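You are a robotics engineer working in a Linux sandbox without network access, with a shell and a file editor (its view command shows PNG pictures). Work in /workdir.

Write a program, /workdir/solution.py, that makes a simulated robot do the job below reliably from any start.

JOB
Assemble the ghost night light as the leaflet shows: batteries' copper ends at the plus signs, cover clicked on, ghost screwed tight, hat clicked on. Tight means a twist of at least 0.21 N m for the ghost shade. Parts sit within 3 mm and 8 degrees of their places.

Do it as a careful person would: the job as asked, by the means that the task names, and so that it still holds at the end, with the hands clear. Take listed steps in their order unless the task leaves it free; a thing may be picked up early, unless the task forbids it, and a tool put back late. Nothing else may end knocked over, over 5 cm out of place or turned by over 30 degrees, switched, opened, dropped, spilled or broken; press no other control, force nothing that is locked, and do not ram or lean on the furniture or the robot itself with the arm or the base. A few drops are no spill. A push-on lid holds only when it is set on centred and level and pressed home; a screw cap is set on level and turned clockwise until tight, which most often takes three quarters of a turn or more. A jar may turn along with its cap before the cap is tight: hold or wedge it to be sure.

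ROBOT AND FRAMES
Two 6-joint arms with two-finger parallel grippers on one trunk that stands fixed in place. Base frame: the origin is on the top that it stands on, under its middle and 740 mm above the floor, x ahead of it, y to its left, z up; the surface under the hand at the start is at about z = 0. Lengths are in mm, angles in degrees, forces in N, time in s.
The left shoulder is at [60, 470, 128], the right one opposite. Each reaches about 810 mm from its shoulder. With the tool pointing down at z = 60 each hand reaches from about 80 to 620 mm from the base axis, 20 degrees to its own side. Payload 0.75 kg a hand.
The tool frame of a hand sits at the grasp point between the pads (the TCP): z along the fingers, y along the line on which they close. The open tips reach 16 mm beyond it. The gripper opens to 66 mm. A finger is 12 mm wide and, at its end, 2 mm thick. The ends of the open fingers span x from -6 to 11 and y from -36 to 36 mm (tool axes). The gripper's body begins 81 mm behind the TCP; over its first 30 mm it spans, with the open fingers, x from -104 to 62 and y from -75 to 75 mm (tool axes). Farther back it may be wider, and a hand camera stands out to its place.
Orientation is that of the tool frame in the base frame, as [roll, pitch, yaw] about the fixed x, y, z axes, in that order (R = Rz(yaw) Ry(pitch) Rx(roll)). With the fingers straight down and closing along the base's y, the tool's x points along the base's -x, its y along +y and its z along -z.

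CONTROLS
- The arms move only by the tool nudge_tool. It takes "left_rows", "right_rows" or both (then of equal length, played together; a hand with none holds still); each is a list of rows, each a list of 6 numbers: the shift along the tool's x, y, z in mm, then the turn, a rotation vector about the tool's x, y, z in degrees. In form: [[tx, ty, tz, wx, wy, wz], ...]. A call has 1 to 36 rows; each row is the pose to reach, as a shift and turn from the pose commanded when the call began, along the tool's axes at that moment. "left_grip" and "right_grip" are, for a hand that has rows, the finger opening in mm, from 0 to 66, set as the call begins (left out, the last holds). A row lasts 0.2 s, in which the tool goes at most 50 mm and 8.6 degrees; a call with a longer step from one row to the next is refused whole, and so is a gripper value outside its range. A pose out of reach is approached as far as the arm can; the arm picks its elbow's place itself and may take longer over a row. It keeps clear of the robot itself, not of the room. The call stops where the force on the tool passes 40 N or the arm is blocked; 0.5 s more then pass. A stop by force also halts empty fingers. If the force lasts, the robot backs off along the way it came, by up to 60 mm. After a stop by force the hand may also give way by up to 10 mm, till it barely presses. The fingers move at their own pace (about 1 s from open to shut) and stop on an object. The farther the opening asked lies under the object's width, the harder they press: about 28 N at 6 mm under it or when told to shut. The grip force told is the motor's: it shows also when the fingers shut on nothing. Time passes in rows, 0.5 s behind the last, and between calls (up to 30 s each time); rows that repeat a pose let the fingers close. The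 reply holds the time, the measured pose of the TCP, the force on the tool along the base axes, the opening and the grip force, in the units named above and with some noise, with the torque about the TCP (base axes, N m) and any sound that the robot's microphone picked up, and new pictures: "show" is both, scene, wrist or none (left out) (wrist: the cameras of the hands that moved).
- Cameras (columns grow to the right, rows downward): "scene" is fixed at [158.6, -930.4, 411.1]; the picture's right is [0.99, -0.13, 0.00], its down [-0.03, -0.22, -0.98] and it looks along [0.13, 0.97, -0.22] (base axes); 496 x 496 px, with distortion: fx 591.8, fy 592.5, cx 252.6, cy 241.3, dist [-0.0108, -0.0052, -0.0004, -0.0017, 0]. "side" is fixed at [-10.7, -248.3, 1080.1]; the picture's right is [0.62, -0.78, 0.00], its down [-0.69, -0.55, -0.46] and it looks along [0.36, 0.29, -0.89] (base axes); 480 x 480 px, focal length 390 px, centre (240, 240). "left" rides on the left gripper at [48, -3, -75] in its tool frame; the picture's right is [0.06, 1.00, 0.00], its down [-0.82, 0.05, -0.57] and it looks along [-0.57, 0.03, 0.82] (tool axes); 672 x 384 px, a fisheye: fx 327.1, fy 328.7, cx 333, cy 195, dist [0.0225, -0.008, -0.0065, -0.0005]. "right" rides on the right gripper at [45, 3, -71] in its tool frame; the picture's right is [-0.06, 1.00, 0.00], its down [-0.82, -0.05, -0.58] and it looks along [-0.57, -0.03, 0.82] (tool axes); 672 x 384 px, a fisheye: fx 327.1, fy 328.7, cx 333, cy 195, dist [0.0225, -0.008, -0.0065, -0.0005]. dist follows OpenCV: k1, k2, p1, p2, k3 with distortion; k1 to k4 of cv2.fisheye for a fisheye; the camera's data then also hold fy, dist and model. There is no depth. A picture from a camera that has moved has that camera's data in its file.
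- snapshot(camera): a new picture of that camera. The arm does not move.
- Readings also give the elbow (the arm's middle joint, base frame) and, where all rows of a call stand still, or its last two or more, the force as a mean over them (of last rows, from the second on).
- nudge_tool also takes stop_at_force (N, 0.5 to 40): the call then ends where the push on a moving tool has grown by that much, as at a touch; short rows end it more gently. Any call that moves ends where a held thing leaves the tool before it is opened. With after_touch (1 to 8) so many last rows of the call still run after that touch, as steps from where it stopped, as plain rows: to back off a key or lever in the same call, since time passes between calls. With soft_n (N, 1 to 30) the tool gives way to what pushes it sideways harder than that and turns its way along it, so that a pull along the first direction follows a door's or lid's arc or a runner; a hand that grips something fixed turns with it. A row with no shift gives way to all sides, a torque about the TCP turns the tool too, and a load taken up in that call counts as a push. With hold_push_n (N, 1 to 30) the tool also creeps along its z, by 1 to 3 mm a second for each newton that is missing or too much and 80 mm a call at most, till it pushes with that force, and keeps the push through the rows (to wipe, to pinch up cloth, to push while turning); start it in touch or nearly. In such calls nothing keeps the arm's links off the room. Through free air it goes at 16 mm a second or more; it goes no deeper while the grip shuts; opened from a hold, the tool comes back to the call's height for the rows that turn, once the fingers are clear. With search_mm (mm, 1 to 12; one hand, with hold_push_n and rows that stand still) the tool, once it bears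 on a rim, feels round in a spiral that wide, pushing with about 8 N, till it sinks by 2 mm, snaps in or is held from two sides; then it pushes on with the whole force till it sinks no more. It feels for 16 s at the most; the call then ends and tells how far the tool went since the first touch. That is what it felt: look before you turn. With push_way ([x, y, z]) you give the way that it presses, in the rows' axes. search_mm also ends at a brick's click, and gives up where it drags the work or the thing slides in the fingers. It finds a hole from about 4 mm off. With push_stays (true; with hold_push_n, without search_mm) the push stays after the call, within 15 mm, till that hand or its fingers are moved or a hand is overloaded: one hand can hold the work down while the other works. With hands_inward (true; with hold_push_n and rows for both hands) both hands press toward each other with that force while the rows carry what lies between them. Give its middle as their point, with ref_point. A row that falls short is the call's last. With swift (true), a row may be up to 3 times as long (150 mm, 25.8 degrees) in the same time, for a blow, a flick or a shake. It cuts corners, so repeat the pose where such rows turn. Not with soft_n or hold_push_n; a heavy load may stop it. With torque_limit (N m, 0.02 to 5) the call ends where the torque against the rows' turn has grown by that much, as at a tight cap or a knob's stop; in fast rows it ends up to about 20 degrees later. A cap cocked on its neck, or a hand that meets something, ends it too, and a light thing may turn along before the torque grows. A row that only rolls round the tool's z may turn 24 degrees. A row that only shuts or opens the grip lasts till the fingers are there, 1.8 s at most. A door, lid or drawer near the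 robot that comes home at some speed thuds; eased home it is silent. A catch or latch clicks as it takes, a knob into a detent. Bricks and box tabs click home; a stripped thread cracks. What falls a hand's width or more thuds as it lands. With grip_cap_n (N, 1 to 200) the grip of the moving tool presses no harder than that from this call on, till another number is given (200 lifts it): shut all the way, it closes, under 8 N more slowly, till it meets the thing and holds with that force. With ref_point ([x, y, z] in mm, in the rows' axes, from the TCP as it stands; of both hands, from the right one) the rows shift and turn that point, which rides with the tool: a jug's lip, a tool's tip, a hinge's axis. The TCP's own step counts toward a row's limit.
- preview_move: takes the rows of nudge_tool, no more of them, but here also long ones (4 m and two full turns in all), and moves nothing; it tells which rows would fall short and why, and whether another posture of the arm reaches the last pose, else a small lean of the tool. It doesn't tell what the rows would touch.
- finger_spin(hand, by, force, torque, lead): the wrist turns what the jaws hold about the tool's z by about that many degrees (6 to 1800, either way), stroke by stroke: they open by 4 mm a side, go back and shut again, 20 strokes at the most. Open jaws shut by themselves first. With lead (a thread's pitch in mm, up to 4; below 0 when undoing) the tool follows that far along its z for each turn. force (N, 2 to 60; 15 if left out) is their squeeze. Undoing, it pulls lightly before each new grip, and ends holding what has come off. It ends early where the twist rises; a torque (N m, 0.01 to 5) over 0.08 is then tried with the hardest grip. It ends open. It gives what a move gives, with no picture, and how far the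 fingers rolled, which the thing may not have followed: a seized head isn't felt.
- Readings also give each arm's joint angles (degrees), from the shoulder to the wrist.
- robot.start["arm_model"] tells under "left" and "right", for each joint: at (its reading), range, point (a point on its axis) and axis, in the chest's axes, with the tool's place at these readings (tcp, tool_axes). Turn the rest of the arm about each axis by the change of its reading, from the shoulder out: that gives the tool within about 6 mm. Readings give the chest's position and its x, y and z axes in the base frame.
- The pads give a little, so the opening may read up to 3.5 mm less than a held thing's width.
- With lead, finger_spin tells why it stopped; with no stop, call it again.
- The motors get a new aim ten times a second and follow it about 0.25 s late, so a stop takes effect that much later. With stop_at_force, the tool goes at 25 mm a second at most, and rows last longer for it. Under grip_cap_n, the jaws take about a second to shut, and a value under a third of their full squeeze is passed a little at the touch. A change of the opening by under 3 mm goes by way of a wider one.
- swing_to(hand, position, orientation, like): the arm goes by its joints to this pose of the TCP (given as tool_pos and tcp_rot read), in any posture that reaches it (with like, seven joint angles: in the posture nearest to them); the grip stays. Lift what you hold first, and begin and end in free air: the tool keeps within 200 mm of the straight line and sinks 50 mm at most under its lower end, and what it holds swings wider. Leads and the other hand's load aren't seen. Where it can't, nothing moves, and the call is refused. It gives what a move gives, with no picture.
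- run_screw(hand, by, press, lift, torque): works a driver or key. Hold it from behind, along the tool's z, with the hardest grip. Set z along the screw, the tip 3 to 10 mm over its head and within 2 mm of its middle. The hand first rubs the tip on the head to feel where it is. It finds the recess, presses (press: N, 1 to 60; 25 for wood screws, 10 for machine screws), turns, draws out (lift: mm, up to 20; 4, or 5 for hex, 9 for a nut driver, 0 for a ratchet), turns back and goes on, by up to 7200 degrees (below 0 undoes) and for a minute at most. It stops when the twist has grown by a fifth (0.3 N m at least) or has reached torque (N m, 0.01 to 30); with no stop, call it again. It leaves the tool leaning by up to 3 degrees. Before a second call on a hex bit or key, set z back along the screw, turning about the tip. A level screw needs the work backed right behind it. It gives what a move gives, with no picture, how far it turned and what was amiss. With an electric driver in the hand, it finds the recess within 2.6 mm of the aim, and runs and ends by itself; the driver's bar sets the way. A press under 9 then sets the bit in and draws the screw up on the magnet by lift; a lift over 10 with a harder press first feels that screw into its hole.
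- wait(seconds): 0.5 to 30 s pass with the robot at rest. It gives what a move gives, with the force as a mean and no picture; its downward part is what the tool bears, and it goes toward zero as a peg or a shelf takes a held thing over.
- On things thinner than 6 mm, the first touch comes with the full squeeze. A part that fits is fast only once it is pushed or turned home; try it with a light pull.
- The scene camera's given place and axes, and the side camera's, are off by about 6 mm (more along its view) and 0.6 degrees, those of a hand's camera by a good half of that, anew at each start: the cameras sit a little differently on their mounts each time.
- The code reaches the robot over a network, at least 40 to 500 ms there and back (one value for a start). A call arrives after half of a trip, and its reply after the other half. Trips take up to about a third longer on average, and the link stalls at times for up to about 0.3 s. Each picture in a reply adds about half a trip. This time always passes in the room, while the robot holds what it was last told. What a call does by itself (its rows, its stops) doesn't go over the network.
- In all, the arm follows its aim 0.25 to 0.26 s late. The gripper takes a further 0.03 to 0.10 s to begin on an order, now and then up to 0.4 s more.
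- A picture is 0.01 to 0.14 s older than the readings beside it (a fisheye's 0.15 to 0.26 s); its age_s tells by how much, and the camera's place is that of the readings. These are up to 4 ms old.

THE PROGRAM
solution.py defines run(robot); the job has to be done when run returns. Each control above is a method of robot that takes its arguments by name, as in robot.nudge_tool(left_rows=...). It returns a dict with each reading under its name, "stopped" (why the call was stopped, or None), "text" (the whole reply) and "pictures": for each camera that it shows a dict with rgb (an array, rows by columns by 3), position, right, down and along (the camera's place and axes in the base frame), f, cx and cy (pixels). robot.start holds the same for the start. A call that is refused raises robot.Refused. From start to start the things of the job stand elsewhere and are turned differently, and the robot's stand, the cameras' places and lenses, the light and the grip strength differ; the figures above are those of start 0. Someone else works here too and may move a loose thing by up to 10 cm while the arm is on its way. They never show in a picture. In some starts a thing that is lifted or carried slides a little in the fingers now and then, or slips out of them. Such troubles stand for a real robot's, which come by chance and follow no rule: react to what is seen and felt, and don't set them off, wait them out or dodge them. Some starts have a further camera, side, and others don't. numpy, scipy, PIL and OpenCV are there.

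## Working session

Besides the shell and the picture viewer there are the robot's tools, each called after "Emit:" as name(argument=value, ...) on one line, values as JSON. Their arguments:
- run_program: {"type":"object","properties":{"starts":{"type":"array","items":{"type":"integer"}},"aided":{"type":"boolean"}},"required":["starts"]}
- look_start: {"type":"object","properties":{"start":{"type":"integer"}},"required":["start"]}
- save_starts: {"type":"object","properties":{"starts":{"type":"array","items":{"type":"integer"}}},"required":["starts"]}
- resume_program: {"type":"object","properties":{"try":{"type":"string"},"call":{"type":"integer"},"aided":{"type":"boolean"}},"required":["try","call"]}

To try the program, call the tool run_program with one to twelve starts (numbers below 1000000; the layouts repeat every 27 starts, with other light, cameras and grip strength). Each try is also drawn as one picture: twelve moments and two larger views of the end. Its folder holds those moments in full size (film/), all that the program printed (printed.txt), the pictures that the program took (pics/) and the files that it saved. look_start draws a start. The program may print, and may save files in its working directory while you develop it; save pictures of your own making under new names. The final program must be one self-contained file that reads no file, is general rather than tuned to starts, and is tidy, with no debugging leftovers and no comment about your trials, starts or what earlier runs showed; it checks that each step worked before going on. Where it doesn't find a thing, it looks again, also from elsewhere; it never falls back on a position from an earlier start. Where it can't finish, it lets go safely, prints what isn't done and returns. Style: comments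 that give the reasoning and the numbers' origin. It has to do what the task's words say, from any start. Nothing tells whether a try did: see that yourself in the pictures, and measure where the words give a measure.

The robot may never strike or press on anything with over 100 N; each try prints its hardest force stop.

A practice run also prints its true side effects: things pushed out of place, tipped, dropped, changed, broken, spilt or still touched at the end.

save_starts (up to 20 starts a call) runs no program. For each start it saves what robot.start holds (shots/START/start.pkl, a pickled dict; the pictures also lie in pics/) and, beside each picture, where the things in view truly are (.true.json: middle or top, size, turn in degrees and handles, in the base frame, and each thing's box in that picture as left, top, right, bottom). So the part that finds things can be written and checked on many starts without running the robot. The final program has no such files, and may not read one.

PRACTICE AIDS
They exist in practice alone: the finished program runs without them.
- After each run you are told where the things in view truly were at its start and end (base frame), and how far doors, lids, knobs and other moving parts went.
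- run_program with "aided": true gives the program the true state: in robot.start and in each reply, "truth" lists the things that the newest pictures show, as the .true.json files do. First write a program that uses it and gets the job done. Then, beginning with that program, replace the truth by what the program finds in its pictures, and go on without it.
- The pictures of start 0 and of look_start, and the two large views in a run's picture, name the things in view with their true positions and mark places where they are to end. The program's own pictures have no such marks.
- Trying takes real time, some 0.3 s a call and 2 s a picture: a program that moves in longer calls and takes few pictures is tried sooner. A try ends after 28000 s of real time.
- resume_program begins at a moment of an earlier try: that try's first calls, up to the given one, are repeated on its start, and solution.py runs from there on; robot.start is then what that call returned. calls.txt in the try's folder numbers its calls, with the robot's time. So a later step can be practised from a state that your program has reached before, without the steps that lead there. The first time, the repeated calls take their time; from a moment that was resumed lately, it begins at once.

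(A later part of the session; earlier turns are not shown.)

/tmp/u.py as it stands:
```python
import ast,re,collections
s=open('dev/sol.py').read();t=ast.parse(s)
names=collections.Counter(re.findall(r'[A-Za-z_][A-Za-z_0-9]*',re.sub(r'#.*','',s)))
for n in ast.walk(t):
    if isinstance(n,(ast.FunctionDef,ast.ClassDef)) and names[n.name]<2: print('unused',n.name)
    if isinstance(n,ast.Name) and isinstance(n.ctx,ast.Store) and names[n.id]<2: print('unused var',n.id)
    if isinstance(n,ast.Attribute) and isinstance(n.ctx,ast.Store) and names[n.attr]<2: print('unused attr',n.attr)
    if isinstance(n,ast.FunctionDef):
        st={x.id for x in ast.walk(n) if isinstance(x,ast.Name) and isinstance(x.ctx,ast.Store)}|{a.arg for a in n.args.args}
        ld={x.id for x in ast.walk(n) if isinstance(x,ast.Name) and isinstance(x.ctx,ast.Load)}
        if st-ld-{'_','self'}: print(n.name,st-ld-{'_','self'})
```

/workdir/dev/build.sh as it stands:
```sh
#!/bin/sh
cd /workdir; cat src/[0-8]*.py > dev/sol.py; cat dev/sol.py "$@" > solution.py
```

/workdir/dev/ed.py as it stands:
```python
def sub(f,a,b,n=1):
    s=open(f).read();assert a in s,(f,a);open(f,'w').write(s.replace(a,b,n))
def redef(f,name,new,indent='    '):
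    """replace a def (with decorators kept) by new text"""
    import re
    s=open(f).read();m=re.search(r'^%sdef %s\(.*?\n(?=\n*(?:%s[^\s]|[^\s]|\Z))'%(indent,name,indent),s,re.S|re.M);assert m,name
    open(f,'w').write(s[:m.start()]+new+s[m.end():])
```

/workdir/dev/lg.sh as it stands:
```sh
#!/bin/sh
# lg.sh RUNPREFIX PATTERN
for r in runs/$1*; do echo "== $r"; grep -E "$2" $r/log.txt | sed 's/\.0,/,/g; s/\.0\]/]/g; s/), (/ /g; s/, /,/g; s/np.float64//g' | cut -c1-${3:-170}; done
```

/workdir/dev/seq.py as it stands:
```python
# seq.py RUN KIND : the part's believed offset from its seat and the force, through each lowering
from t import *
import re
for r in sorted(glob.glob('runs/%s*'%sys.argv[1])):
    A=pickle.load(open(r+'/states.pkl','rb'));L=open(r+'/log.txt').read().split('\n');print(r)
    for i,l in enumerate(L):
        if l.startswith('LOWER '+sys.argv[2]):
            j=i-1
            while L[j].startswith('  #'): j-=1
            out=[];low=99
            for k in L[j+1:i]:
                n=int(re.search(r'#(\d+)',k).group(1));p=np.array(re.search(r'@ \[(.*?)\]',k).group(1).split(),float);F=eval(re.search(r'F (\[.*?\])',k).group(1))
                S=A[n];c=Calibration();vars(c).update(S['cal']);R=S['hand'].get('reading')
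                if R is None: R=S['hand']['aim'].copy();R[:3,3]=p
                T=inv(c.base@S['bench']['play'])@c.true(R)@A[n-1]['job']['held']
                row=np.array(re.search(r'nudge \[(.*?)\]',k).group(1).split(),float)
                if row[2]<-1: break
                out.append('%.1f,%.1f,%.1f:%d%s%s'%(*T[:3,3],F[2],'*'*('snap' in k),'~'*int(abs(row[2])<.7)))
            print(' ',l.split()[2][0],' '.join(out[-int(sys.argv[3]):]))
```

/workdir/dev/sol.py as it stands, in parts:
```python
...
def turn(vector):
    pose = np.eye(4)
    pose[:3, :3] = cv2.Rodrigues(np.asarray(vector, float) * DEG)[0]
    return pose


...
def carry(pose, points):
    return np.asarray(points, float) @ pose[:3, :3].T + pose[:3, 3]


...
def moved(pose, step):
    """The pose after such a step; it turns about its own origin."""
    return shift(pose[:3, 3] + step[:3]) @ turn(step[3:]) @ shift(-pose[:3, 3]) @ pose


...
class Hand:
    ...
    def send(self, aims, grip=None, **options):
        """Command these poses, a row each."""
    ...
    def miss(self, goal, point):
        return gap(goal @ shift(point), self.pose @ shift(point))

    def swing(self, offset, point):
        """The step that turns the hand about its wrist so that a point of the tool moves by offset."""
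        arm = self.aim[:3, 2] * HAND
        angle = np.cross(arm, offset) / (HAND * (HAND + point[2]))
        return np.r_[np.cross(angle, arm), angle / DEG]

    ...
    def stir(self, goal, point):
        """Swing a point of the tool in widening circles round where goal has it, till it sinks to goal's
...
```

Emit:
run_program(starts=[48,70,52], aided=true)

```text
start 48: the program ran to its end; ended at 537 s after 333 calls; force stops 0; side effects: none; picture: runs/059_start48/film.png
truly, at the start (base frame, mm): green battery middle [150.0, 134.0, 7.0], turned -167.0 degrees; green battery middle [280.0, 390.0, 7.0], turned -44.0 degrees; bulb cover middle [378.0, 345.0, 11.0], turned -96.0 degrees; ghost shade middle [400.0, 46.0, 48.0], turned 15.0 degrees; witch hat middle [299.0, -7.0, 23.0], turned -94.0 degrees; potion stand middle [316.0, -297.0, 10.0], turned -90.0 degrees; eyeball stopper middle [211.0, -359.0, 25.0], turned -90.0 degrees; leaflet middle [595.0, -297.0, 133.0], turned -90.0 degrees; pumpkin stopper middle [211.0, -315.0, 26.0], turned -90.0 degrees; night light base middle [311.0, 183.0, 15.0], turned -90.0 degrees; oval potion bottle middle [211.0, -212.0, 35.0], turned -110.0 degrees; round potion bottle middle [366.0, -132.0, 35.0], turned -70.0 degrees; leaflet middle [625.0, 153.0, 133.0], turned -91.0 degrees; six-sided potion bottle middle [211.0, -137.0, 35.0], turned -75.0 degrees; square potion bottle middle [291.0, -92.0, 35.0], turned -115.0 degrees
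truly, at the end (base frame, mm): green battery middle [295.0, 183.0, 17.0], turned -91.0 degrees; green battery middle [326.0, 183.0, 16.0], turned -90.0 degrees; bulb cover middle [310.0, 183.0, 36.0], turned -90.0 degrees; ghost shade middle [310.0, 183.0, 82.0], turned 26.0 degrees; witch hat middle [310.0, 183.0, 146.0], turned -77.0 degrees; potion stand middle [316.0, -297.0, 10.0], turned -90.0 degrees; eyeball stopper middle [211.0, -359.0, 25.0], turned -90.0 degrees; leaflet middle [595.0, -297.0, 133.0], turned -90.0 degrees; pumpkin stopper middle [211.0, -315.0, 26.0], turned -90.0 degrees; night light base middle [310.0, 183.0, 15.0], turned -90.0 degrees; leaflet middle [625.0, 153.0, 133.0], turned -91.0 degrees; oval potion bottle middle [211.0, -212.0, 35.0], turned -110.0 degrees; round potion bottle middle [366.0, -132.0, 35.0], turned -70.0 degrees; six-sided potion bottle middle [211.0, -137.0, 35.0], turned -75.0 degrees; square potion bottle middle [291.0, -92.0, 35.0], turned -115.0 degrees
Not yet done (cover clicked on): the cover didn't snap on. Trying again.

start 70: the program ran to its end; ended at 495 s after 366 calls; force stops 0; side effects: none; picture: runs/059_start70/film.png
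truly, at the start (base frame, mm): green battery middle [129.0, 163.0, 7.0], turned 51.0 degrees; green battery middle [390.0, 308.0, 7.0], turned -27.0 degrees; bulb cover middle [310.0, 397.0, 11.0], turned 2.0 degrees; ghost shade middle [361.0, 73.0, 48.0], turned 150.0 degrees; witch hat middle [205.0, 127.0, 23.0], turned -71.0 degrees; square potion bottle middle [341.0, -92.0, 35.0], turned -115.0 degrees; six-sided potion bottle middle [261.0, -137.0, 35.0], turned -75.0 degrees; round potion bottle middle [416.0, -132.0, 35.0], turned -70.0 degrees; night light base middle [361.0, 183.0, 15.0], turned -90.0 degrees; oval potion bottle middle [261.0, -212.0, 35.0], turned -110.0 degrees; potion stand middle [366.0, -297.0, 10.0], turned -90.0 degrees; pumpkin stopper middle [261.0, -315.0, 26.0], turned -90.0 degrees; leaflet middle [633.0, 184.0, 133.0], turned -82.0 degrees; eyeball stopper middle [261.0, -360.0, 25.0], turned -90.0 degrees
truly, at the end (base frame, mm): green battery middle [346.0, 183.0, 17.0], turned -90.0 degrees; green battery middle [376.0, 183.0, 17.0], turned -90.0 degrees; bulb cover middle [361.0, 183.0, 36.0], turned -90.0 degrees; ghost shade middle [361.0, 183.0, 82.0], turned 174.0 degrees; witch hat middle [361.0, 183.0, 146.0], turned -39.0 degrees; eyeball stopper middle [261.0, -360.0, 25.0], turned -90.0 degrees; pumpkin stopper middle [261.0, -315.0, 26.0], turned -90.0 degrees; potion stand middle [366.0, -297.0, 10.0], turned -90.0 degrees; night light base middle [361.0, 183.0, 15.0], turned -90.0 degrees; oval potion bottle middle [261.0, -212.0, 35.0], turned -110.0 degrees; leaflet middle [633.0, 184.0, 133.0], turned -82.0 degrees; six-sided potion bottle middle [261.0, -137.0, 35.0], turned -75.0 degrees; round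 potion bottle middle [416.0, -132.0, 35.0], turned -70.0 degrees; leaflet middle [645.0, -297.0, 133.0], turned -90.0 degrees; square potion bottle middle [341.0, -92.0, 35.0], turned -115.0 degrees
Not yet done (second battery in): the battery didn't snap in. Trying again.
Not yet done (cover clicked on): the cover didn't snap on. Trying again.

start 52: the program ran to its end; ended at 479 s after 257 calls; force stops 0; side effects: none; picture: runs/059_start52/film.png
truly, at the start (base frame, mm): green battery middle [160.0, 255.0, 7.0], turned 88.0 degrees; green battery middle [95.0, 237.0, 7.0], turned 27.0 degrees; bulb cover middle [315.0, 361.0, 11.0], turned 162.0 degrees; ghost shade middle [169.0, 148.0, 48.0], turned -19.0 degrees; witch hat middle [258.0, 10.0, 23.0], turned 3.0 degrees; square potion bottle middle [291.0, -92.0, 35.0], turned -115.0 degrees; round potion bottle middle [366.0, -132.0, 35.0], turned -70.0 degrees; six-sided potion bottle middle [211.0, -137.0, 35.0], turned -75.0 degrees; night light base middle [311.0, 183.0, 15.0], turned -90.0 degrees; oval potion bottle middle [211.0, -212.0, 35.0], turned -110.0 degrees; potion stand middle [316.0, -297.0, 10.0], turned -90.0 degrees; pumpkin stopper middle [211.0, -315.0, 26.0], turned -90.0 degrees; leaflet middle [625.0, 254.0, 133.0], turned -88.0 degrees; eyeball stopper middle [211.0, -360.0, 25.0], turned -90.0 degrees
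truly, at the end (base frame, mm): green battery middle [326.0, 183.0, 16.0], turned -90.0 degrees; green battery middle [296.0, 184.0, 17.0], turned -91.0 degrees; bulb cover middle [311.0, 183.0, 36.0], turned 90.0 degrees; ghost shade middle [311.0, 183.0, 82.0], turned 13.0 degrees; witch hat middle [311.0, 183.0, 146.0], turned 19.0 degrees; eyeball stopper middle [211.0, -360.0, 25.0], turned -90.0 degrees; pumpkin stopper middle [211.0, -315.0, 26.0], turned -90.0 degrees; potion stand middle [316.0, -297.0, 10.0], turned -90.0 degrees; leaflet middle [625.0, 254.0, 133.0], turned -88.0 degrees; night light base middle [311.0, 183.0, 15.0], turned -90.0 degrees; oval potion bottle middle [211.0, -212.0, 35.0], turned -110.0 degrees; leaflet middle [595.0, -297.0, 133.0], turned -90.0 degrees; round potion bottle middle [366.0, -132.0, 35.0], turned -70.0 degrees; six-sided potion bottle middle [211.0, -137.0, 35.0], turned -75.0 degrees; square potion bottle middle [291.0, -92.0, 35.0], turned -115.0 degrees
```

```bash
cd /workdir; dev/lg.sh 059 'TROUBLE|UNSEEN|pop|twist True|LOWER cover' 170; ./py dev/seq.py 059 cover 9 2>&1 | cut -c1-400
```

```text
== runs/059_start48
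LOWER cover False [-0.9 3.4 28.2 1.6 1.0 -0] [([314,189,65],180,5 [311,182,15],-90,0)]
TROUBLE in close_cover the cover didn't snap on
LOWER cover True [-0.8 0.4 -0.3 -0.7 -1.2 -0] [([311,183,36],-90,0 [311,183,15],-90,0)]
twist True ((31.982221150119358),1.25,0.265) False 710.45 [([311,182,36],-90,0 [312,182,82],26,0)]
== runs/059_start52
LOWER cover True [-1.1 -0.1 -0.0 0.6 0.1 -0] [([311,183,37],90,1 [311,183,15],-90,1)]
twist True ((33.12544013979755),1.25,0.265) False 713.30 [([312,182,36],90,0 [311,182,82],14,0)]
== runs/059_start70
TROUBLE in insert_battery the battery didn't snap in
LOWER cover False [1.1 -0.9 27.3 0.5 0.5 0.3] [([364,182,65],1,1 [361,184,15],-90,0)]
TROUBLE in close_cover the cover didn't snap on
LOWER cover True [-3.5 1.8 0.4 -0.9 -0.8 0] [([360,184,37],-90,1 [360,184,16],-90,1)]
twist True ((32.9630744845191),1.25,0.265) False 712.44 [([361,183,36],-91,0 [361,183,82],174,0)]
runs/059_start48
  F -0.2,-4.4,29.2:14~ 3.2,3.2,29.3:5~ -5.1,6.0,28.7:6~ -4.5,4.5,28.4:15~ 2.8,4.6,27.9:24~ -0.5,5.4,27.8:11~ -0.3,5.4,27.8:15 -0.0,5.4,27.7:18 0.4,5.5,27.7:25
  T 0.2,-0.5,36.8:3 0.8,-0.9,35.8:4 0.1,-0.3,34.6:2 -0.2,0.3,33.9:6 -0.4,0.2,31.8:5 -0.1,0.1,29.1:7 -0.4,-0.1,27.4:7 -0.3,-0.3,26.9:8 -0.0,-0.6,25.8:14*
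runs/059_start52
  T -0.4,-1.7,39.6:6 -1.1,-0.8,37.8:6 -1.6,-0.4,34.6:3 0.7,-0.5,33.2:5 0.2,0.1,30.5:2 -0.8,-0.2,28.9:5 -0.8,-0.8,28.0:6 -0.6,-1.1,26.7:7 -0.9,-0.8,26.0:12*
runs/059_start70
  F 3.3,-2.2,29.7:7~ 2.5,1.9,29.9:6~ -4.8,4.2,30.0:4~ -3.6,-3.0,29.9:11~ 3.5,-3.4,29.5:9~ 0.0,0.6,29.2:11~ 0.1,0.4,29.1:16 0.3,0.2,29.1:16 0.4,-0.1,29.1:20
  T 1.2,-0.2,28.4:11~ 2.3,-0.3,28.1:9~ 2.3,0.3,28.0:7~ -0.1,1.6,28.5:8~ -0.1,-0.1,28.4:12~ 1.3,-0.3,28.4:14~ 0.9,1.6,28.5:4~ -4.2,2.0,26.8:2~ -3.9,1.7,26.3:11*
```

```bash
cd /workdir && cat > /tmp/e.py <<'EOF'
import sys; sys.path.insert(0,'dev')
from ed import *
redef('src/50_hand.py', 'stir', '''    def stir(self, goal, point):
        """Swing a point of the tool in widening loops round where goal has it, till it sinks to goal's
        height (known to about 1 mm) or has been 3.5 mm out on all sides. While it bears on something, the
        soft joints take up 3 mm or more of each radius and let the middle drift, which is made good each turn."""
        start, misses = self.aim, [self.miss(goal, point)[:3]]
        middle, radii = np.zeros(3), np.array([3.0, 3, 0])

        def on_loop(angle, scale=1.0):
            return moved(start, self.swing(middle + carry(turn(Z * angle), X) * radii * scale, point))

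        for _ in range(7):
            middle += np.mean(misses[-4:], 0) * (1, 1, 0)
            for quarter in np.arange(0, 360, 30).reshape(4, 3):
                if self.snapped or misses[-1][2] > -1.2:
                    return
                self.send([on_loop(angle) for angle in quarter])
                misses.append(self.miss(goal, point)[:3])
            narrow = np.ptp(misses[-4:], 0)[:2] < 7
            if not narrow.any():
                break
            radii[:2] += narrow
        # Friction would stop a straight way back short of the middle; an inward spiral ends on it.
        self.send([on_loop(angle, 1 - angle / 720) for angle in range(0, 721, 40)])
''')
EOF
./py /tmp/e.py; sed -n 178,210p src/50_hand.py; awk 'length>120' src/*.py; dev/build.sh; ./py /tmp/u.py; wc -l solution.py; cmp solution.py dev/sol.py && echo same; grep -n "truth\|open(\|pickle\|^import\|^from" solution.py; md5sum solution.py
```

```text
        """Take the push off, and a little more: else the fingertips drag what they bear on as
        they open. The joints give 1 mm for 2 N."""
        self.nudge((0, 0, max(self.push + pull, 0) / 2, 0, 0, 0))

    def stir(self, goal, point):
        """Swing a point of the tool in widening loops round where goal has it, till it sinks to goal's
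        height (known to about 1 mm) or has been 3.5 mm out on all sides. While it bears on something, the
        soft joints take up 3 mm or more of each radius and let the middle drift, which is made good each turn."""
        start, misses = self.aim, [self.miss(goal, point)[:3]]
        middle, radii = np.zeros(3), np.array([3.0, 3, 0])

        def on_loop(angle, scale=1.0):
            return moved(start, self.swing(middle + carry(turn(Z * angle), X) * radii * scale, point))

        for _ in range(7):
            middle += np.mean(misses[-4:], 0) * (1, 1, 0)
            for quarter in np.arange(0, 360, 30).reshape(4, 3):
                if self.snapped or misses[-1][2] > -1.2:
                    return
                self.send([on_loop(angle) for angle in quarter])
                misses.append(self.miss(goal, point)[:3])
            narrow = np.ptp(misses[-4:], 0)[:2] < 7
            if not narrow.any():
                break
            radii[:2] += narrow
        # Friction would stop a straight way back short of the middle; an inward spiral ends on it.
        self.send([on_loop(angle, 1 - angle / 720) for angle in range(0, 721, 40)])

    def roll(self, angle, pace, lead=0.0, **options):
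        """Turn about the tool's z, clockwise as seen from above, going in by `lead` mm a turn."""
        angles = np.r_[np.linspace(0, angle, int(np.ceil(abs(angle) / pace)) + 1)[1:], angle]
        self.send([self.aim @ shift(0, 0, lead * part / 360) @ turn(Z * part) for part in angles], **options)

outline {'eye'}
1682 solution.py
same
10:from contextlib import suppress
11:from functools import partial
12:from itertools import product
14:import cv2
15:import numpy as np
16:from scipy.spatial.transform import Rotation
413c9815baf8821b37eebd920b0acf25  solution.py
```

```bash
cd /workdir && md5sum solution.py dev/sol.py && cp solution.py keep/v4.py
```

```text
413c9815baf8821b37eebd920b0acf25  solution.py
413c9815baf8821b37eebd920b0acf25  dev/sol.py
```

Emit:
run_program(starts=[80,81,82,83,84,85,86,87,88,89,90,91], aided=false)

```text
start 80: the program ran to its end; ended at 525 s after 384 calls; force stops 0; side effects: none; picture: runs/060_start80/film.png
truly, at the start (base frame, mm): green battery middle [234.0, 257.0, 10.0], turned 106.0 degrees; green battery middle [338.0, 93.0, 7.0], turned -38.0 degrees; bulb cover middle [399.0, 344.0, 11.0], turned -143.0 degrees; ghost shade middle [435.0, 191.0, 48.0], turned 66.0 degrees; witch hat middle [217.0, 136.0, 23.0], turned 81.0 degrees; potion stand middle [316.0, -297.0, 10.0], turned -90.0 degrees; eyeball stopper middle [211.0, -359.0, 25.0], turned -90.0 degrees; leaflet middle [595.0, -297.0, 133.0], turned -90.0 degrees; pumpkin stopper middle [211.0, -315.0, 26.0], turned -90.0 degrees; oval potion bottle middle [211.0, -212.0, 35.0], turned -110.0 degrees; round potion bottle middle [366.0, -132.0, 35.0], turned -70.0 degrees; night light base middle [311.0, 183.0, 15.0], turned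 -90.0 degrees; six-sided potion bottle middle [211.0, -137.0, 35.0], turned -75.0 degrees; square potion bottle middle [291.0, -92.0, 35.0], turned -115.0 degrees
truly, at the end (base frame, mm): green battery middle [325.0, 184.0, 18.0], turned -90.0 degrees; green battery middle [296.0, 184.0, 17.0], turned -90.0 degrees; bulb cover middle [311.0, 184.0, 36.0], turned -90.0 degrees; ghost shade middle [311.0, 184.0, 82.0], turned -162.0 degrees; witch hat middle [311.0, 184.0, 146.0], turned 130.0 degrees; potion stand middle [316.0, -297.0, 10.0], turned -90.0 degrees; eyeball stopper middle [211.0, -359.0, 25.0], turned -90.0 degrees; leaflet middle [595.0, -297.0, 133.0], turned -90.0 degrees; night light base middle [311.0, 184.0, 15.0], turned -90.0 degrees; pumpkin stopper middle [211.0, -315.0, 26.0], turned -90.0 degrees; leaflet middle [620.0, 215.0, 133.0], turned -92.0 degrees; oval potion bottle middle [211.0, -212.0, 35.0], turned -110.0 degrees; round potion bottle middle [366.0, -132.0, 35.0], turned -70.0 degrees; six-sided potion bottle middle [211.0, -137.0, 35.0], turned -75.0 degrees; square potion bottle middle [291.0, -92.0, 35.0], turned -115.0 degrees
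Not yet done (cover clicked on): the cover didn't snap on. Trying again.
Not yet done (hat clicked on): the hat isn't where it was. Trying again.
Not yet done (hat clicked on): the hat didn't snap on. Trying again.
Not yet done (hat clicked on): the hat didn't snap on. Trying again.

start 81: the program ran to its end; ended at 396 s after 271 calls; force stops 0; side effects: none; picture: runs/060_start81/film.png
truly, at the start (base frame, mm): green battery middle [469.0, 272.0, 7.0], turned 41.0 degrees; green battery middle [185.0, 245.0, 7.0], turned -142.0 degrees; bulb cover middle [315.0, 408.0, 11.0], turned 116.0 degrees; ghost shade middle [331.0, 64.0, 48.0], turned -1.0 degrees; witch hat middle [188.0, 18.0, 23.0], turned -145.0 degrees; eyeball stopper middle [211.0, -309.0, 25.0], turned -90.0 degrees; potion stand middle [316.0, -247.0, 10.0], turned -90.0 degrees; leaflet middle [595.0, -247.0, 133.0], turned -90.0 degrees; pumpkin stopper middle [211.0, -265.0, 26.0], turned -90.0 degrees; night light base middle [311.0, 233.0, 15.0], turned -90.0 degrees; oval potion bottle middle [211.0, -162.0, 35.0], turned -110.0 degrees; leaflet middle [619.0, 257.0, 133.0], turned -89.0 degrees; round potion bottle middle [366.0, -82.0, 35.0], turned -70.0 degrees
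truly, at the end (base frame, mm): green battery middle [295.0, 232.0, 17.0], turned -91.0 degrees; green battery middle [325.0, 232.0, 16.0], turned -91.0 degrees; bulb cover middle [310.0, 232.0, 36.0], turned 90.0 degrees; ghost shade middle [310.0, 232.0, 82.0], turned 26.0 degrees; witch hat middle [310.0, 232.0, 146.0], turned -113.0 degrees; night light base middle [310.0, 232.0, 15.0], turned -90.0 degrees; leaflet middle [619.0, 257.0, 133.0], turned -89.0 degrees; eyeball stopper middle [211.0, -309.0, 25.0], turned -90.0 degrees; potion stand middle [316.0, -247.0, 10.0], turned -90.0 degrees; leaflet middle [595.0, -247.0, 133.0], turned -90.0 degrees; pumpkin stopper middle [211.0, -265.0, 26.0], turned -90.0 degrees; oval potion bottle middle [211.0, -162.0, 35.0], turned -110.0 degrees; round potion bottle middle [366.0, -82.0, 35.0], turned -70.0 degrees

start 82: the program ran to its end; ended at 479 s after 339 calls; force stops 0; side effects: none; picture: runs/060_start82/film.png
truly, at the start (base frame, mm): green battery middle [167.0, 162.0, 7.0], turned -120.0 degrees; green battery middle [251.0, 382.0, 7.0], turned 48.0 degrees; bulb cover middle [442.0, 400.0, 11.0], turned 24.0 degrees; ghost shade middle [474.0, -18.0, 48.0], turned -148.0 degrees; witch hat middle [351.0, 54.0, 23.0], turned -93.0 degrees; eyeball stopper middle [261.0, -359.0, 25.0], turned -90.0 degrees; potion stand middle [366.0, -297.0, 10.0], turned -90.0 degrees; pumpkin stopper middle [261.0, -315.0, 26.0], turned -90.0 degrees; leaflet middle [645.0, -297.0, 133.0], turned -90.0 degrees; oval potion bottle middle [261.0, -212.0, 35.0], turned -110.0 degrees; night light base middle [361.0, 183.0, 15.0], turned -90.0 degrees; round potion bottle middle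 [416.0, -132.0, 35.0], turned -70.0 degrees; six-sided potion bottle middle [261.0, -137.0, 35.0], turned -75.0 degrees; square potion bottle middle [341.0, -92.0, 35.0], turned -115.0 degrees
truly, at the end (base frame, mm): green battery middle [345.0, 183.0, 17.0], turned -89.0 degrees; green battery middle [375.0, 183.0, 17.0], turned -90.0 degrees; bulb cover middle [360.0, 183.0, 36.0], turned 90.0 degrees; ghost shade middle [360.0, 183.0, 82.0], turned -138.0 degrees; witch hat middle [360.0, 183.0, 146.0], turned -78.0 degrees; eyeball stopper middle [261.0, -359.0, 25.0], turned -90.0 degrees; potion stand middle [366.0, -297.0, 10.0], turned -90.0 degrees; pumpkin stopper middle [261.0, -315.0, 26.0], turned -90.0 degrees; night light base middle [360.0, 183.0, 15.0], turned -90.0 degrees; leaflet middle [645.0, -297.0, 133.0], turned -90.0 degrees; leaflet middle [651.0, 204.0, 133.0], turned -92.0 degrees; oval potion bottle middle [261.0, -212.0, 35.0], turned -110.0 degrees; round potion bottle middle [416.0, -132.0, 35.0], turned -70.0 degrees; six-sided potion bottle middle [261.0, -137.0, 35.0], turned -75.0 degrees; square potion bottle middle [341.0, -92.0, 35.0], turned -115.0 degrees
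Not yet done (cover clicked on): the cover didn't snap on. Trying again.

start 83: the program ran to its end; ended at 515 s after 278 calls; force stops 0; side effects: none; picture: runs/060_start83/film.png
truly, at the start (base frame, mm): green battery middle [288.0, 287.0, 13.0], turned -70.0 degrees; green battery middle [274.0, 100.0, 7.0], turned -17.0 degrees; bulb cover middle [310.0, 455.0, 11.0], turned 132.0 degrees; ghost shade middle [376.0, 38.0, 48.0], turned -135.0 degrees; witch hat middle [240.0, 4.0, 23.0], turned 8.0 degrees; eyeball stopper middle [261.0, -359.0, 25.0], turned -90.0 degrees; potion stand middle [366.0, -297.0, 10.0], turned -90.0 degrees; pumpkin stopper middle [261.0, -315.0, 26.0], turned -90.0 degrees; leaflet middle [645.0, -297.0, 133.0], turned -90.0 degrees; oval potion bottle middle [261.0, -212.0, 35.0], turned -110.0 degrees; round potion bottle middle [416.0, -132.0, 35.0], turned -70.0 degrees; night light base middle [361.0, 183.0, 15.0], turned -90.0 degrees; six-sided potion bottle middle [261.0, -137.0, 35.0], turned -75.0 degrees; square potion bottle middle [341.0, -92.0, 35.0], turned -115.0 degrees; leaflet middle [594.0, 223.0, 133.0], turned -88.0 degrees
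truly, at the end (base frame, mm): green battery middle [376.0, 183.0, 16.0], turned -91.0 degrees; green battery middle [346.0, 182.0, 17.0], turned -90.0 degrees; bulb cover middle [361.0, 183.0, 36.0], turned 90.0 degrees; ghost shade middle [361.0, 183.0, 82.0], turned -118.0 degrees; witch hat middle [361.0, 183.0, 146.0], turned 41.0 degrees; eyeball stopper middle [261.0, -359.0, 25.0], turned -90.0 degrees; potion stand middle [366.0, -297.0, 10.0], turned -90.0 degrees; pumpkin stopper middle [261.0, -315.0, 26.0], turned -90.0 degrees; leaflet middle [594.0, 223.0, 133.0], turned -88.0 degrees; night light base middle [361.0, 183.0, 15.0], turned -90.0 degrees; leaflet middle [645.0, -297.0, 133.0], turned -90.0 degrees; oval potion bottle middle [261.0, -212.0, 35.0], turned -110.0 degrees; round potion bottle middle [416.0, -132.0, 35.0], turned -70.0 degrees; six-sided potion bottle middle [261.0, -137.0, 35.0], turned -75.0 degrees; square potion bottle middle [341.0, -92.0, 35.0], turned -115.0 degrees

start 84: the program ran to its end; ended at 477 s after 325 calls; force stops 0; side effects: none; picture: runs/060_start84/film.png
truly, at the start (base frame, mm): green battery middle [456.0, 156.0, 7.0], turned -13.0 degrees; green battery middle [188.0, 236.0, 7.0], turned -114.0 degrees; bulb cover middle [309.0, 464.0, 11.0], turned 179.0 degrees; ghost shade middle [406.0, -14.0, 48.0], turned -78.0 degrees; witch hat middle [186.0, 158.0, 23.0], turned -143.0 degrees; eyeball stopper middle [261.0, -359.0, 25.0], turned -90.0 degrees; potion stand middle [366.0, -297.0, 10.0], turned -90.0 degrees; pumpkin stopper middle [261.0, -315.0, 26.0], turned -90.0 degrees; leaflet middle [645.0, -297.0, 133.0], turned -90.0 degrees; oval potion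 bottle middle [261.0, -212.0, 35.0], turned -110.0 degrees; round potion bottle middle [416.0, -132.0, 35.0], turned -70.0 degrees; night light base middle [361.0, 183.0, 15.0], turned -90.0 degrees; six-sided potion bottle middle [261.0, -137.0, 35.0], turned -75.0 degrees; square potion bottle middle [341.0, -92.0, 35.0], turned -115.0 degrees
truly, at the end (base frame, mm): green battery middle [346.0, 184.0, 17.0], turned -91.0 degrees; green battery middle [376.0, 184.0, 18.0], turned -91.0 degrees; bulb cover middle [360.0, 184.0, 36.0], turned 90.0 degrees; ghost shade middle [360.0, 184.0, 82.0], turned -56.0 degrees; witch hat middle [360.0, 184.0, 146.0], turned -112.0 degrees; eyeball stopper middle [261.0, -359.0, 25.0], turned -90.0 degrees; potion stand middle [366.0, -297.0, 10.0], turned -90.0 degrees; pumpkin stopper middle [261.0, -315.0, 26.0], turned -90.0 degrees; night light base middle [360.0, 184.0, 15.0], turned -90.0 degrees; leaflet middle [645.0, -297.0, 133.0], turned -90.0 degrees; oval potion bottle middle [261.0, -212.0, 35.0], turned -110.0 degrees; leaflet middle [663.0, 152.0, 133.0], turned -86.0 degrees; round potion bottle middle [416.0, -132.0, 35.0], turned -70.0 degrees; six-sided potion bottle middle [261.0, -137.0, 35.0], turned -75.0 degrees; square potion bottle middle [341.0, -92.0, 35.0], turned -115.0 degrees
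Not yet done (cover clicked on): the cover didn't snap on. Trying again.

start 85: the program ran to its end; ended at 392 s after 278 calls; force stops 0; side effects: none; picture: runs/060_start85/film.png
truly, at the start (base frame, mm): green battery middle [170.0, 170.0, 7.0], turned 1.0 degrees; green battery middle [270.0, 265.0, 7.0], turned -121.0 degrees; bulb cover middle [341.0, 335.0, 11.0], turned -11.0 degrees; ghost shade middle [417.0, 6.0, 48.0], turned -117.0 degrees; witch hat middle [198.0, 44.0, 23.0], turned 160.0 degrees; potion stand middle [316.0, -297.0, 10.0], turned -90.0 degrees; eyeball stopper middle [211.0, -359.0, 25.0], turned -90.0 degrees; leaflet middle [595.0, -297.0, 133.0], turned -90.0 degrees; pumpkin stopper middle [211.0, -315.0, 26.0], turned -90.0 degrees; night light base middle [311.0, 183.0, 15.0], turned -90.0 degrees; leaflet middle [610.0, 275.0, 133.0], turned -88.0 degrees; oval potion bottle middle [211.0, -212.0, 35.0], turned -110.0 degrees; round potion bottle middle [366.0, -132.0, 35.0], turned -70.0 degrees; six-sided potion bottle middle [211.0, -137.0, 35.0], turned -75.0 degrees; square potion bottle middle [291.0, -92.0, 35.0], turned -115.0 degrees
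truly, at the end (base frame, mm): green battery middle [296.0, 184.0, 17.0], turned -89.0 degrees; green battery middle [326.0, 184.0, 17.0], turned -90.0 degrees; bulb cover middle [311.0, 184.0, 36.0], turned -90.0 degrees; ghost shade middle [311.0, 184.0, 82.0], turned -107.0 degrees; witch hat middle [311.0, 184.0, 146.0], turned -173.0 degrees; potion stand middle [316.0, -297.0, 10.0], turned -90.0 degrees; leaflet middle [610.0, 275.0, 133.0], turned -88.0 degrees; eyeball stopper middle [211.0, -359.0, 25.0], turned -90.0 degrees; leaflet middle [595.0, -297.0, 133.0], turned -90.0 degrees; pumpkin stopper middle [211.0, -315.0, 26.0], turned -90.0 degrees; night light base middle [311.0, 184.0, 15.0], turned -90.0 degrees; oval potion bottle middle [211.0, -212.0, 35.0], turned -110.0 degrees; round potion bottle middle [366.0, -132.0, 35.0], turned -70.0 degrees; six-sided potion bottle middle [211.0, -137.0, 35.0], turned -75.0 degrees; square potion bottle middle [291.0, -92.0, 35.0], turned -115.0 degrees

start 86: the program ran to its end; ended at 408 s after 294 calls; force stops 0; side effects: none; picture: runs/060_start86/film.png
truly, at the start (base frame, mm): green battery middle [372.0, 79.0, 7.0], turned -57.0 degrees; green battery middle [174.0, 99.0, 7.0], turned 167.0 degrees; bulb cover middle [337.0, 384.0, 11.0], turned -67.0 degrees; ghost shade middle [145.0, 193.0, 48.0], turned -21.0 degrees; witch hat middle [260.0, 66.0, 23.0], turned 100.0 degrees; potion stand middle [316.0, -297.0, 10.0], turned -90.0 degrees; eyeball stopper middle [211.0, -359.0, 25.0], turned -90.0 degrees; leaflet middle [595.0, -297.0, 133.0], turned -90.0 degrees; leaflet middle [576.0, 276.0, 133.0], turned -86.0 degrees; night light base middle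 [311.0, 183.0, 15.0], turned -90.0 degrees; pumpkin stopper middle [211.0, -315.0, 26.0], turned -90.0 degrees; oval potion bottle middle [211.0, -212.0, 35.0], turned -110.0 degrees; round potion bottle middle [366.0, -132.0, 35.0], turned -70.0 degrees; six-sided potion bottle middle [211.0, -137.0, 35.0], turned -75.0 degrees; square potion bottle middle [291.0, -92.0, 35.0], turned -115.0 degrees
truly, at the end (base frame, mm): green battery middle [296.0, 183.0, 17.0], turned -89.0 degrees; green battery middle [326.0, 183.0, 16.0], turned -91.0 degrees; bulb cover middle [311.0, 183.0, 36.0], turned -90.0 degrees; ghost shade middle [311.0, 183.0, 82.0], turned 15.0 degrees; witch hat middle [311.0, 183.0, 146.0], turned 115.0 degrees; leaflet middle [576.0, 276.0, 133.0], turned -86.0 degrees; potion stand middle [316.0, -297.0, 10.0], turned -90.0 degrees; eyeball stopper middle [211.0, -359.0, 25.0], turned -90.0 degrees; leaflet middle [595.0, -297.0, 133.0], turned -90.0 degrees; pumpkin stopper middle [211.0, -315.0, 26.0], turned -90.0 degrees; night light base middle [311.0, 183.0, 15.0], turned -90.0 degrees; oval potion bottle middle [211.0, -212.0, 35.0], turned -110.0 degrees; round potion bottle middle [366.0, -132.0, 35.0], turned -70.0 degrees; six-sided potion bottle middle [211.0, -137.0, 35.0], turned -75.0 degrees; square potion bottle middle [291.0, -92.0, 35.0], turned -115.0 degrees
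Not yet done (second battery in): stopped in row 9 (left hand): the held thing left the tool; the commanded pose is now the measured one. Trying again.

start 87: the program ran to its end; ended at 611 s after 343 calls; force stops 0; side effects: none; picture: runs/060_start87/film.png
truly, at the start (base frame, mm): green battery middle [299.0, 289.0, 14.0], turned 78.0 degrees; green battery middle [242.0, 203.0, 7.0], turned -1.0 degrees; bulb cover middle [389.0, 319.0, 11.0], turned -109.0 degrees; ghost shade middle [245.0, 16.0, 48.0], turned 85.0 degrees; witch hat middle [147.0, 92.0, 23.0], turned -157.0 degrees; eyeball stopper middle [261.0, -359.0, 25.0], turned -90.0 degrees; potion stand middle [366.0, -297.0, 10.0], turned -90.0 degrees; pumpkin stopper middle [261.0, -315.0, 26.0], turned -90.0 degrees; leaflet middle [645.0, -297.0, 133.0], turned -90.0 degrees; leaflet middle [616.0, 286.0, 133.0], turned -97.0 degrees; oval potion bottle middle [261.0, -212.0, 35.0], turned -110.0 degrees; night light base middle [361.0, 183.0, 15.0], turned -90.0 degrees; round potion bottle middle [416.0, -132.0, 35.0], turned -70.0 degrees; six-sided potion bottle middle [261.0, -137.0, 35.0], turned -75.0 degrees; square potion bottle middle [341.0, -92.0, 35.0], turned -115.0 degrees
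truly, at the end (base frame, mm): green battery middle [376.0, 183.0, 17.0], turned -91.0 degrees; green battery middle [346.0, 183.0, 17.0], turned -90.0 degrees; bulb cover middle [361.0, 183.0, 36.0], turned -90.0 degrees; ghost shade middle [361.0, 183.0, 82.0], turned 120.0 degrees; witch hat middle [361.0, 183.0, 146.0], turned -126.0 degrees; eyeball stopper middle [261.0, -359.0, 25.0], turned -90.0 degrees; potion stand middle [366.0, -297.0, 10.0], turned -90.0 degrees; pumpkin stopper middle [261.0, -315.0, 26.0], turned -90.0 degrees; leaflet middle [616.0, 286.0, 133.0], turned -97.0 degrees; night light base middle [361.0, 183.0, 15.0], turned -90.0 degrees; leaflet middle [645.0, -297.0, 133.0], turned -90.0 degrees; oval potion bottle middle [261.0, -212.0, 35.0], turned -110.0 degrees; round potion bottle middle [416.0, -132.0, 35.0], turned -70.0 degrees; six-sided potion bottle middle [261.0, -137.0, 35.0], turned -75.0 degrees; square potion bottle middle [341.0, -92.0, 35.0], turned -115.0 degrees
Not yet done (cover clicked on): the cover didn't snap on. Trying again.

start 88: the program ran to its end; ended at 403 s after 283 calls; force stops 0; side effects: none; picture: runs/060_start88/film.png
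truly, at the start (base frame, mm): green battery middle [504.0, 324.0, 7.0], turned 85.0 degrees; green battery middle [275.0, 258.0, 7.0], turned 135.0 degrees; bulb cover middle [416.0, 368.0, 11.0], turned 159.0 degrees; ghost shade middle [471.0, 114.0, 48.0], turned -157.0 degrees; witch hat middle [183.0, 69.0, 23.0], turned -67.0 degrees; eyeball stopper middle [261.0, -309.0, 25.0], turned -90.0 degrees; potion stand middle [366.0, -247.0, 10.0], turned -90.0 degrees; pumpkin stopper middle [261.0, -265.0, 26.0], turned -90.0 degrees; night light base middle [361.0, 233.0, 15.0], turned -90.0 degrees; leaflet middle [645.0, -247.0, 133.0], turned -90.0 degrees; oval potion bottle middle [261.0, -162.0, 35.0], turned -110.0 degrees; leaflet middle [650.0, 308.0, 133.0], turned -85.0 degrees; round potion bottle middle [416.0, -82.0, 35.0], turned -70.0 degrees; six-sided potion bottle middle [261.0, -87.0, 35.0], turned -75.0 degrees
truly, at the end (base frame, mm): green battery middle [376.0, 234.0, 17.0], turned -90.0 degrees; green battery middle [346.0, 234.0, 17.0], turned -90.0 degrees; bulb cover middle [361.0, 234.0, 36.0], turned -90.0 degrees; ghost shade middle [361.0, 234.0, 82.0], turned -6.0 degrees; witch hat middle [361.0, 234.0, 146.0], turned -37.0 degrees; night light base middle [361.0, 234.0, 15.0], turned -90.0 degrees; eyeball stopper middle [261.0, -309.0, 25.0], turned -90.0 degrees; potion stand middle [366.0, -247.0, 10.0], turned -90.0 degrees; leaflet middle [650.0, 308.0, 133.0], turned -85.0 degrees; pumpkin stopper middle [261.0, -265.0, 26.0], turned -90.0 degrees; leaflet middle [645.0, -247.0, 133.0], turned -90.0 degrees; oval potion bottle middle [261.0, -162.0, 35.0], turned -110.0 degrees; round potion bottle middle [416.0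, -82.0, 35.0], turned -70.0 degrees; six-sided potion bottle middle [261.0, -87.0, 35.0], turned -75.0 degrees

start 89: the program ran to its end; ended at 426 s after 295 calls; force stops 0; side effects: none; picture: runs/060_start89/film.png
truly, at the start (base frame, mm): green battery middle [370.0, 92.0, 7.0], turned 158.0 degrees; green battery middle [391.0, -13.0, 7.0], turned 31.0 degrees; bulb cover middle [435.0, 325.0, 11.0], turned 146.0 degrees; ghost shade middle [124.0, 161.0, 48.0], turned 78.0 degrees; witch hat middle [259.0, 107.0, 23.0], turned 133.0 degrees; eyeball stopper middle [261.0, -359.0, 25.0], turned -90.0 degrees; potion stand middle [366.0, -297.0, 10.0], turned -90.0 degrees; pumpkin stopper middle [261.0, -315.0, 26.0], turned -90.0 degrees; night light base middle [361.0, 183.0, 15.0], turned -90.0 degrees; leaflet middle [645.0, -297.0, 133.0], turned -90.0 degrees; oval potion bottle middle [261.0, -212.0, 35.0], turned -110.0 degrees; round potion bottle middle [416.0, -132.0, 35.0], turned -70.0 degrees; leaflet middle [659.0, 144.0, 133.0], turned -93.0 degrees; six-sided potion bottle middle [261.0, -137.0, 35.0], turned -75.0 degrees; square potion bottle middle [341.0, -92.0, 35.0], turned -115.0 degrees
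truly, at the end (base frame, mm): green battery middle [346.0, 183.0, 17.0], turned -90.0 degrees; green battery middle [376.0, 183.0, 17.0], turned -91.0 degrees; bulb cover middle [361.0, 183.0, 36.0], turned -90.0 degrees; ghost shade middle [361.0, 183.0, 82.0], turned 122.0 degrees; witch hat middle [361.0, 183.0, 146.0], turned 148.0 degrees; eyeball stopper middle [261.0, -359.0, 25.0], turned -90.0 degrees; potion stand middle [366.0, -297.0, 10.0], turned -90.0 degrees; pumpkin stopper middle [261.0, -315.0, 26.0], turned -90.0 degrees; night light base middle [361.0, 183.0, 15.0], turned -90.0 degrees; leaflet middle [645.0, -297.0, 133.0], turned -90.0 degrees; oval potion bottle middle [261.0, -212.0, 35.0], turned -110.0 degrees; leaflet middle [659.0, 144.0, 133.0], turned -93.0 degrees; round potion bottle middle [416.0, -132.0, 35.0], turned -70.0 degrees; six-sided potion bottle middle [261.0, -137.0, 35.0], turned -75.0 degrees; square potion bottle middle [341.0, -92.0, 35.0], turned -115.0 degrees
Not yet done (first battery in): the battery isn't where it was. Trying again.

start 90: the program ran to its end; ended at 442 s after 258 calls; force stops 0; side effects: none; picture: runs/060_start90/film.png
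truly, at the start (base frame, mm): green battery middle [149.0, 31.0, 7.0], turned -82.0 degrees; green battery middle [413.0, 51.0, 7.0], turned 72.0 degrees; bulb cover middle [380.0, 339.0, 11.0], turned -84.0 degrees; ghost shade middle [187.0, 293.0, 48.0], turned -2.0 degrees; witch hat middle [260.0, 25.0, 23.0], turned -132.0 degrees; eyeball stopper middle [261.0, -359.0, 25.0], turned -90.0 degrees; potion stand middle [366.0, -297.0, 10.0], turned -90.0 degrees; pumpkin stopper middle [261.0, -315.0, 26.0], turned -90.0 degrees; night light base middle [361.0, 183.0, 15.0], turned -90.0 degrees; leaflet middle [645.0, -297.0, 133.0], turned -90.0 degrees; oval potion bottle middle [261.0, -212.0, 35.0], turned -110.0 degrees; round potion bottle middle [416.0, -132.0, 35.0], turned -70.0 degrees; six-sided potion bottle middle [261.0, -137.0, 35.0], turned -75.0 degrees; square potion bottle middle [341.0, -92.0, 35.0], turned -115.0 degrees
truly, at the end (base frame, mm): green battery middle [376.0, 183.0, 17.0], turned -90.0 degrees; green battery middle [346.0, 183.0, 17.0], turned -90.0 degrees; bulb cover middle [361.0, 183.0, 36.0], turned -90.0 degrees; ghost shade middle [361.0, 183.0, 82.0], turned 17.0 degrees; witch hat middle [361.0, 183.0, 146.0], turned -102.0 degrees; eyeball stopper middle [261.0, -359.0, 25.0], turned -90.0 degrees; potion stand middle [366.0, -297.0, 10.0], turned -90.0 degrees; pumpkin stopper middle [261.0, -315.0, 26.0], turned -90.0 degrees; night light base middle [361.0, 183.0, 15.0], turned -90.0 degrees; leaflet middle [645.0, -297.0, 133.0], turned -90.0 degrees; oval potion bottle middle [261.0, -212.0, 35.0], turned -110.0 degrees; leaflet middle [670.0, 147.0, 133.0], turned -86.0 degrees; round potion bottle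 middle [416.0, -132.0, 35.0], turned -70.0 degrees; six-sided potion bottle middle [261.0, -137.0, 35.0], turned -75.0 degrees; square potion bottle middle [341.0, -92.0, 35.0], turned -115.0 degrees

start 91: the program ran to its end; ended at 333 s after 208 calls; force stops 0; side effects: none; picture: runs/060_start91/film.png
truly, at the start (base frame, mm): green battery middle [187.0, 131.0, 7.0], turned 36.0 degrees; green battery middle [264.0, 7.0, 7.0], turned 119.0 degrees; bulb cover middle [326.0, 381.0, 11.0], turned 29.0 degrees; ghost shade middle [372.0, 30.0, 48.0], turned 146.0 degrees; witch hat middle [189.0, 9.0, 23.0], turned -74.0 degrees; potion stand middle [316.0, -297.0, 10.0], turned -90.0 degrees; eyeball stopper middle [211.0, -359.0, 25.0], turned -90.0 degrees; leaflet middle [595.0, -297.0, 133.0], turned -90.0 degrees; pumpkin stopper middle [211.0, -315.0, 26.0], turned -90.0 degrees; night light base middle [311.0, 183.0, 15.0], turned -90.0 degrees; oval potion bottle middle [211.0, -212.0, 35.0], turned -110.0 degrees; leaflet middle [604.0, 286.0, 133.0], turned -84.0 degrees; round potion bottle middle [366.0, -132.0, 35.0], turned -70.0 degrees; six-sided potion bottle middle [211.0, -137.0, 35.0], turned -75.0 degrees; square potion bottle middle [291.0, -92.0, 35.0], turned -115.0 degrees
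truly, at the end (base frame, mm): green battery middle [75.0, 42.0, 7.0], turned 121.0 degrees; green battery middle [264.0, 7.0, 7.0], turned 119.0 degrees; bulb cover middle [326.0, 381.0, 11.0], turned 29.0 degrees; ghost shade middle [372.0, 30.0, 48.0], turned 146.0 degrees; witch hat middle [189.0, 9.0, 23.0], turned -74.0 degrees; potion stand middle [316.0, -297.0, 10.0], turned -90.0 degrees; eyeball stopper middle [211.0, -359.0, 25.0], turned -90.0 degrees; leaflet middle [595.0, -297.0, 133.0], turned -90.0 degrees; pumpkin stopper middle [211.0, -315.0, 26.0], turned -90.0 degrees; leaflet middle [604.0, 286.0, 133.0], turned -84.0 degrees; oval potion bottle middle [211.0, -212.0, 35.0], turned -110.0 degrees; night light base middle [311.0, 183.0, 15.0], turned -90.0 degrees; round potion bottle middle [366.0, -132.0, 35.0], turned -70.0 degrees; six-sided potion bottle middle [211.0, -137.0, 35.0], turned -75.0 degrees; square potion bottle middle [291.0, -92.0, 35.0], turned -115.0 degrees
Not yet done (first battery in): stopped in row 25 (left hand): the held thing left the tool; the commanded pose is now the measured one. Trying again.
Not yet done (first battery in): the fingers missed the battery. Trying again.
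Not yet done (first battery in): the fingers missed the battery. Trying again.
Not yet done (first battery in): the battery isn't where it was. Trying again.
Not yet done (first battery in): the battery isn't where it was. Trying again.
Not yet done (first battery in): the battery isn't where it was. Trying again.
Not yet done (first battery in): the battery isn't where it was. Trying again.
Not yet done (first battery in): the battery isn't where it was. Trying again.
Not yet done (first battery in): the battery isn't where it was. Trying again.
Can't finish: the battery isn't where it was. Not done: first battery in, second battery in, cover clicked on, ghost set on, ghost screwed tight, hat clicked on, cover still latched.
```

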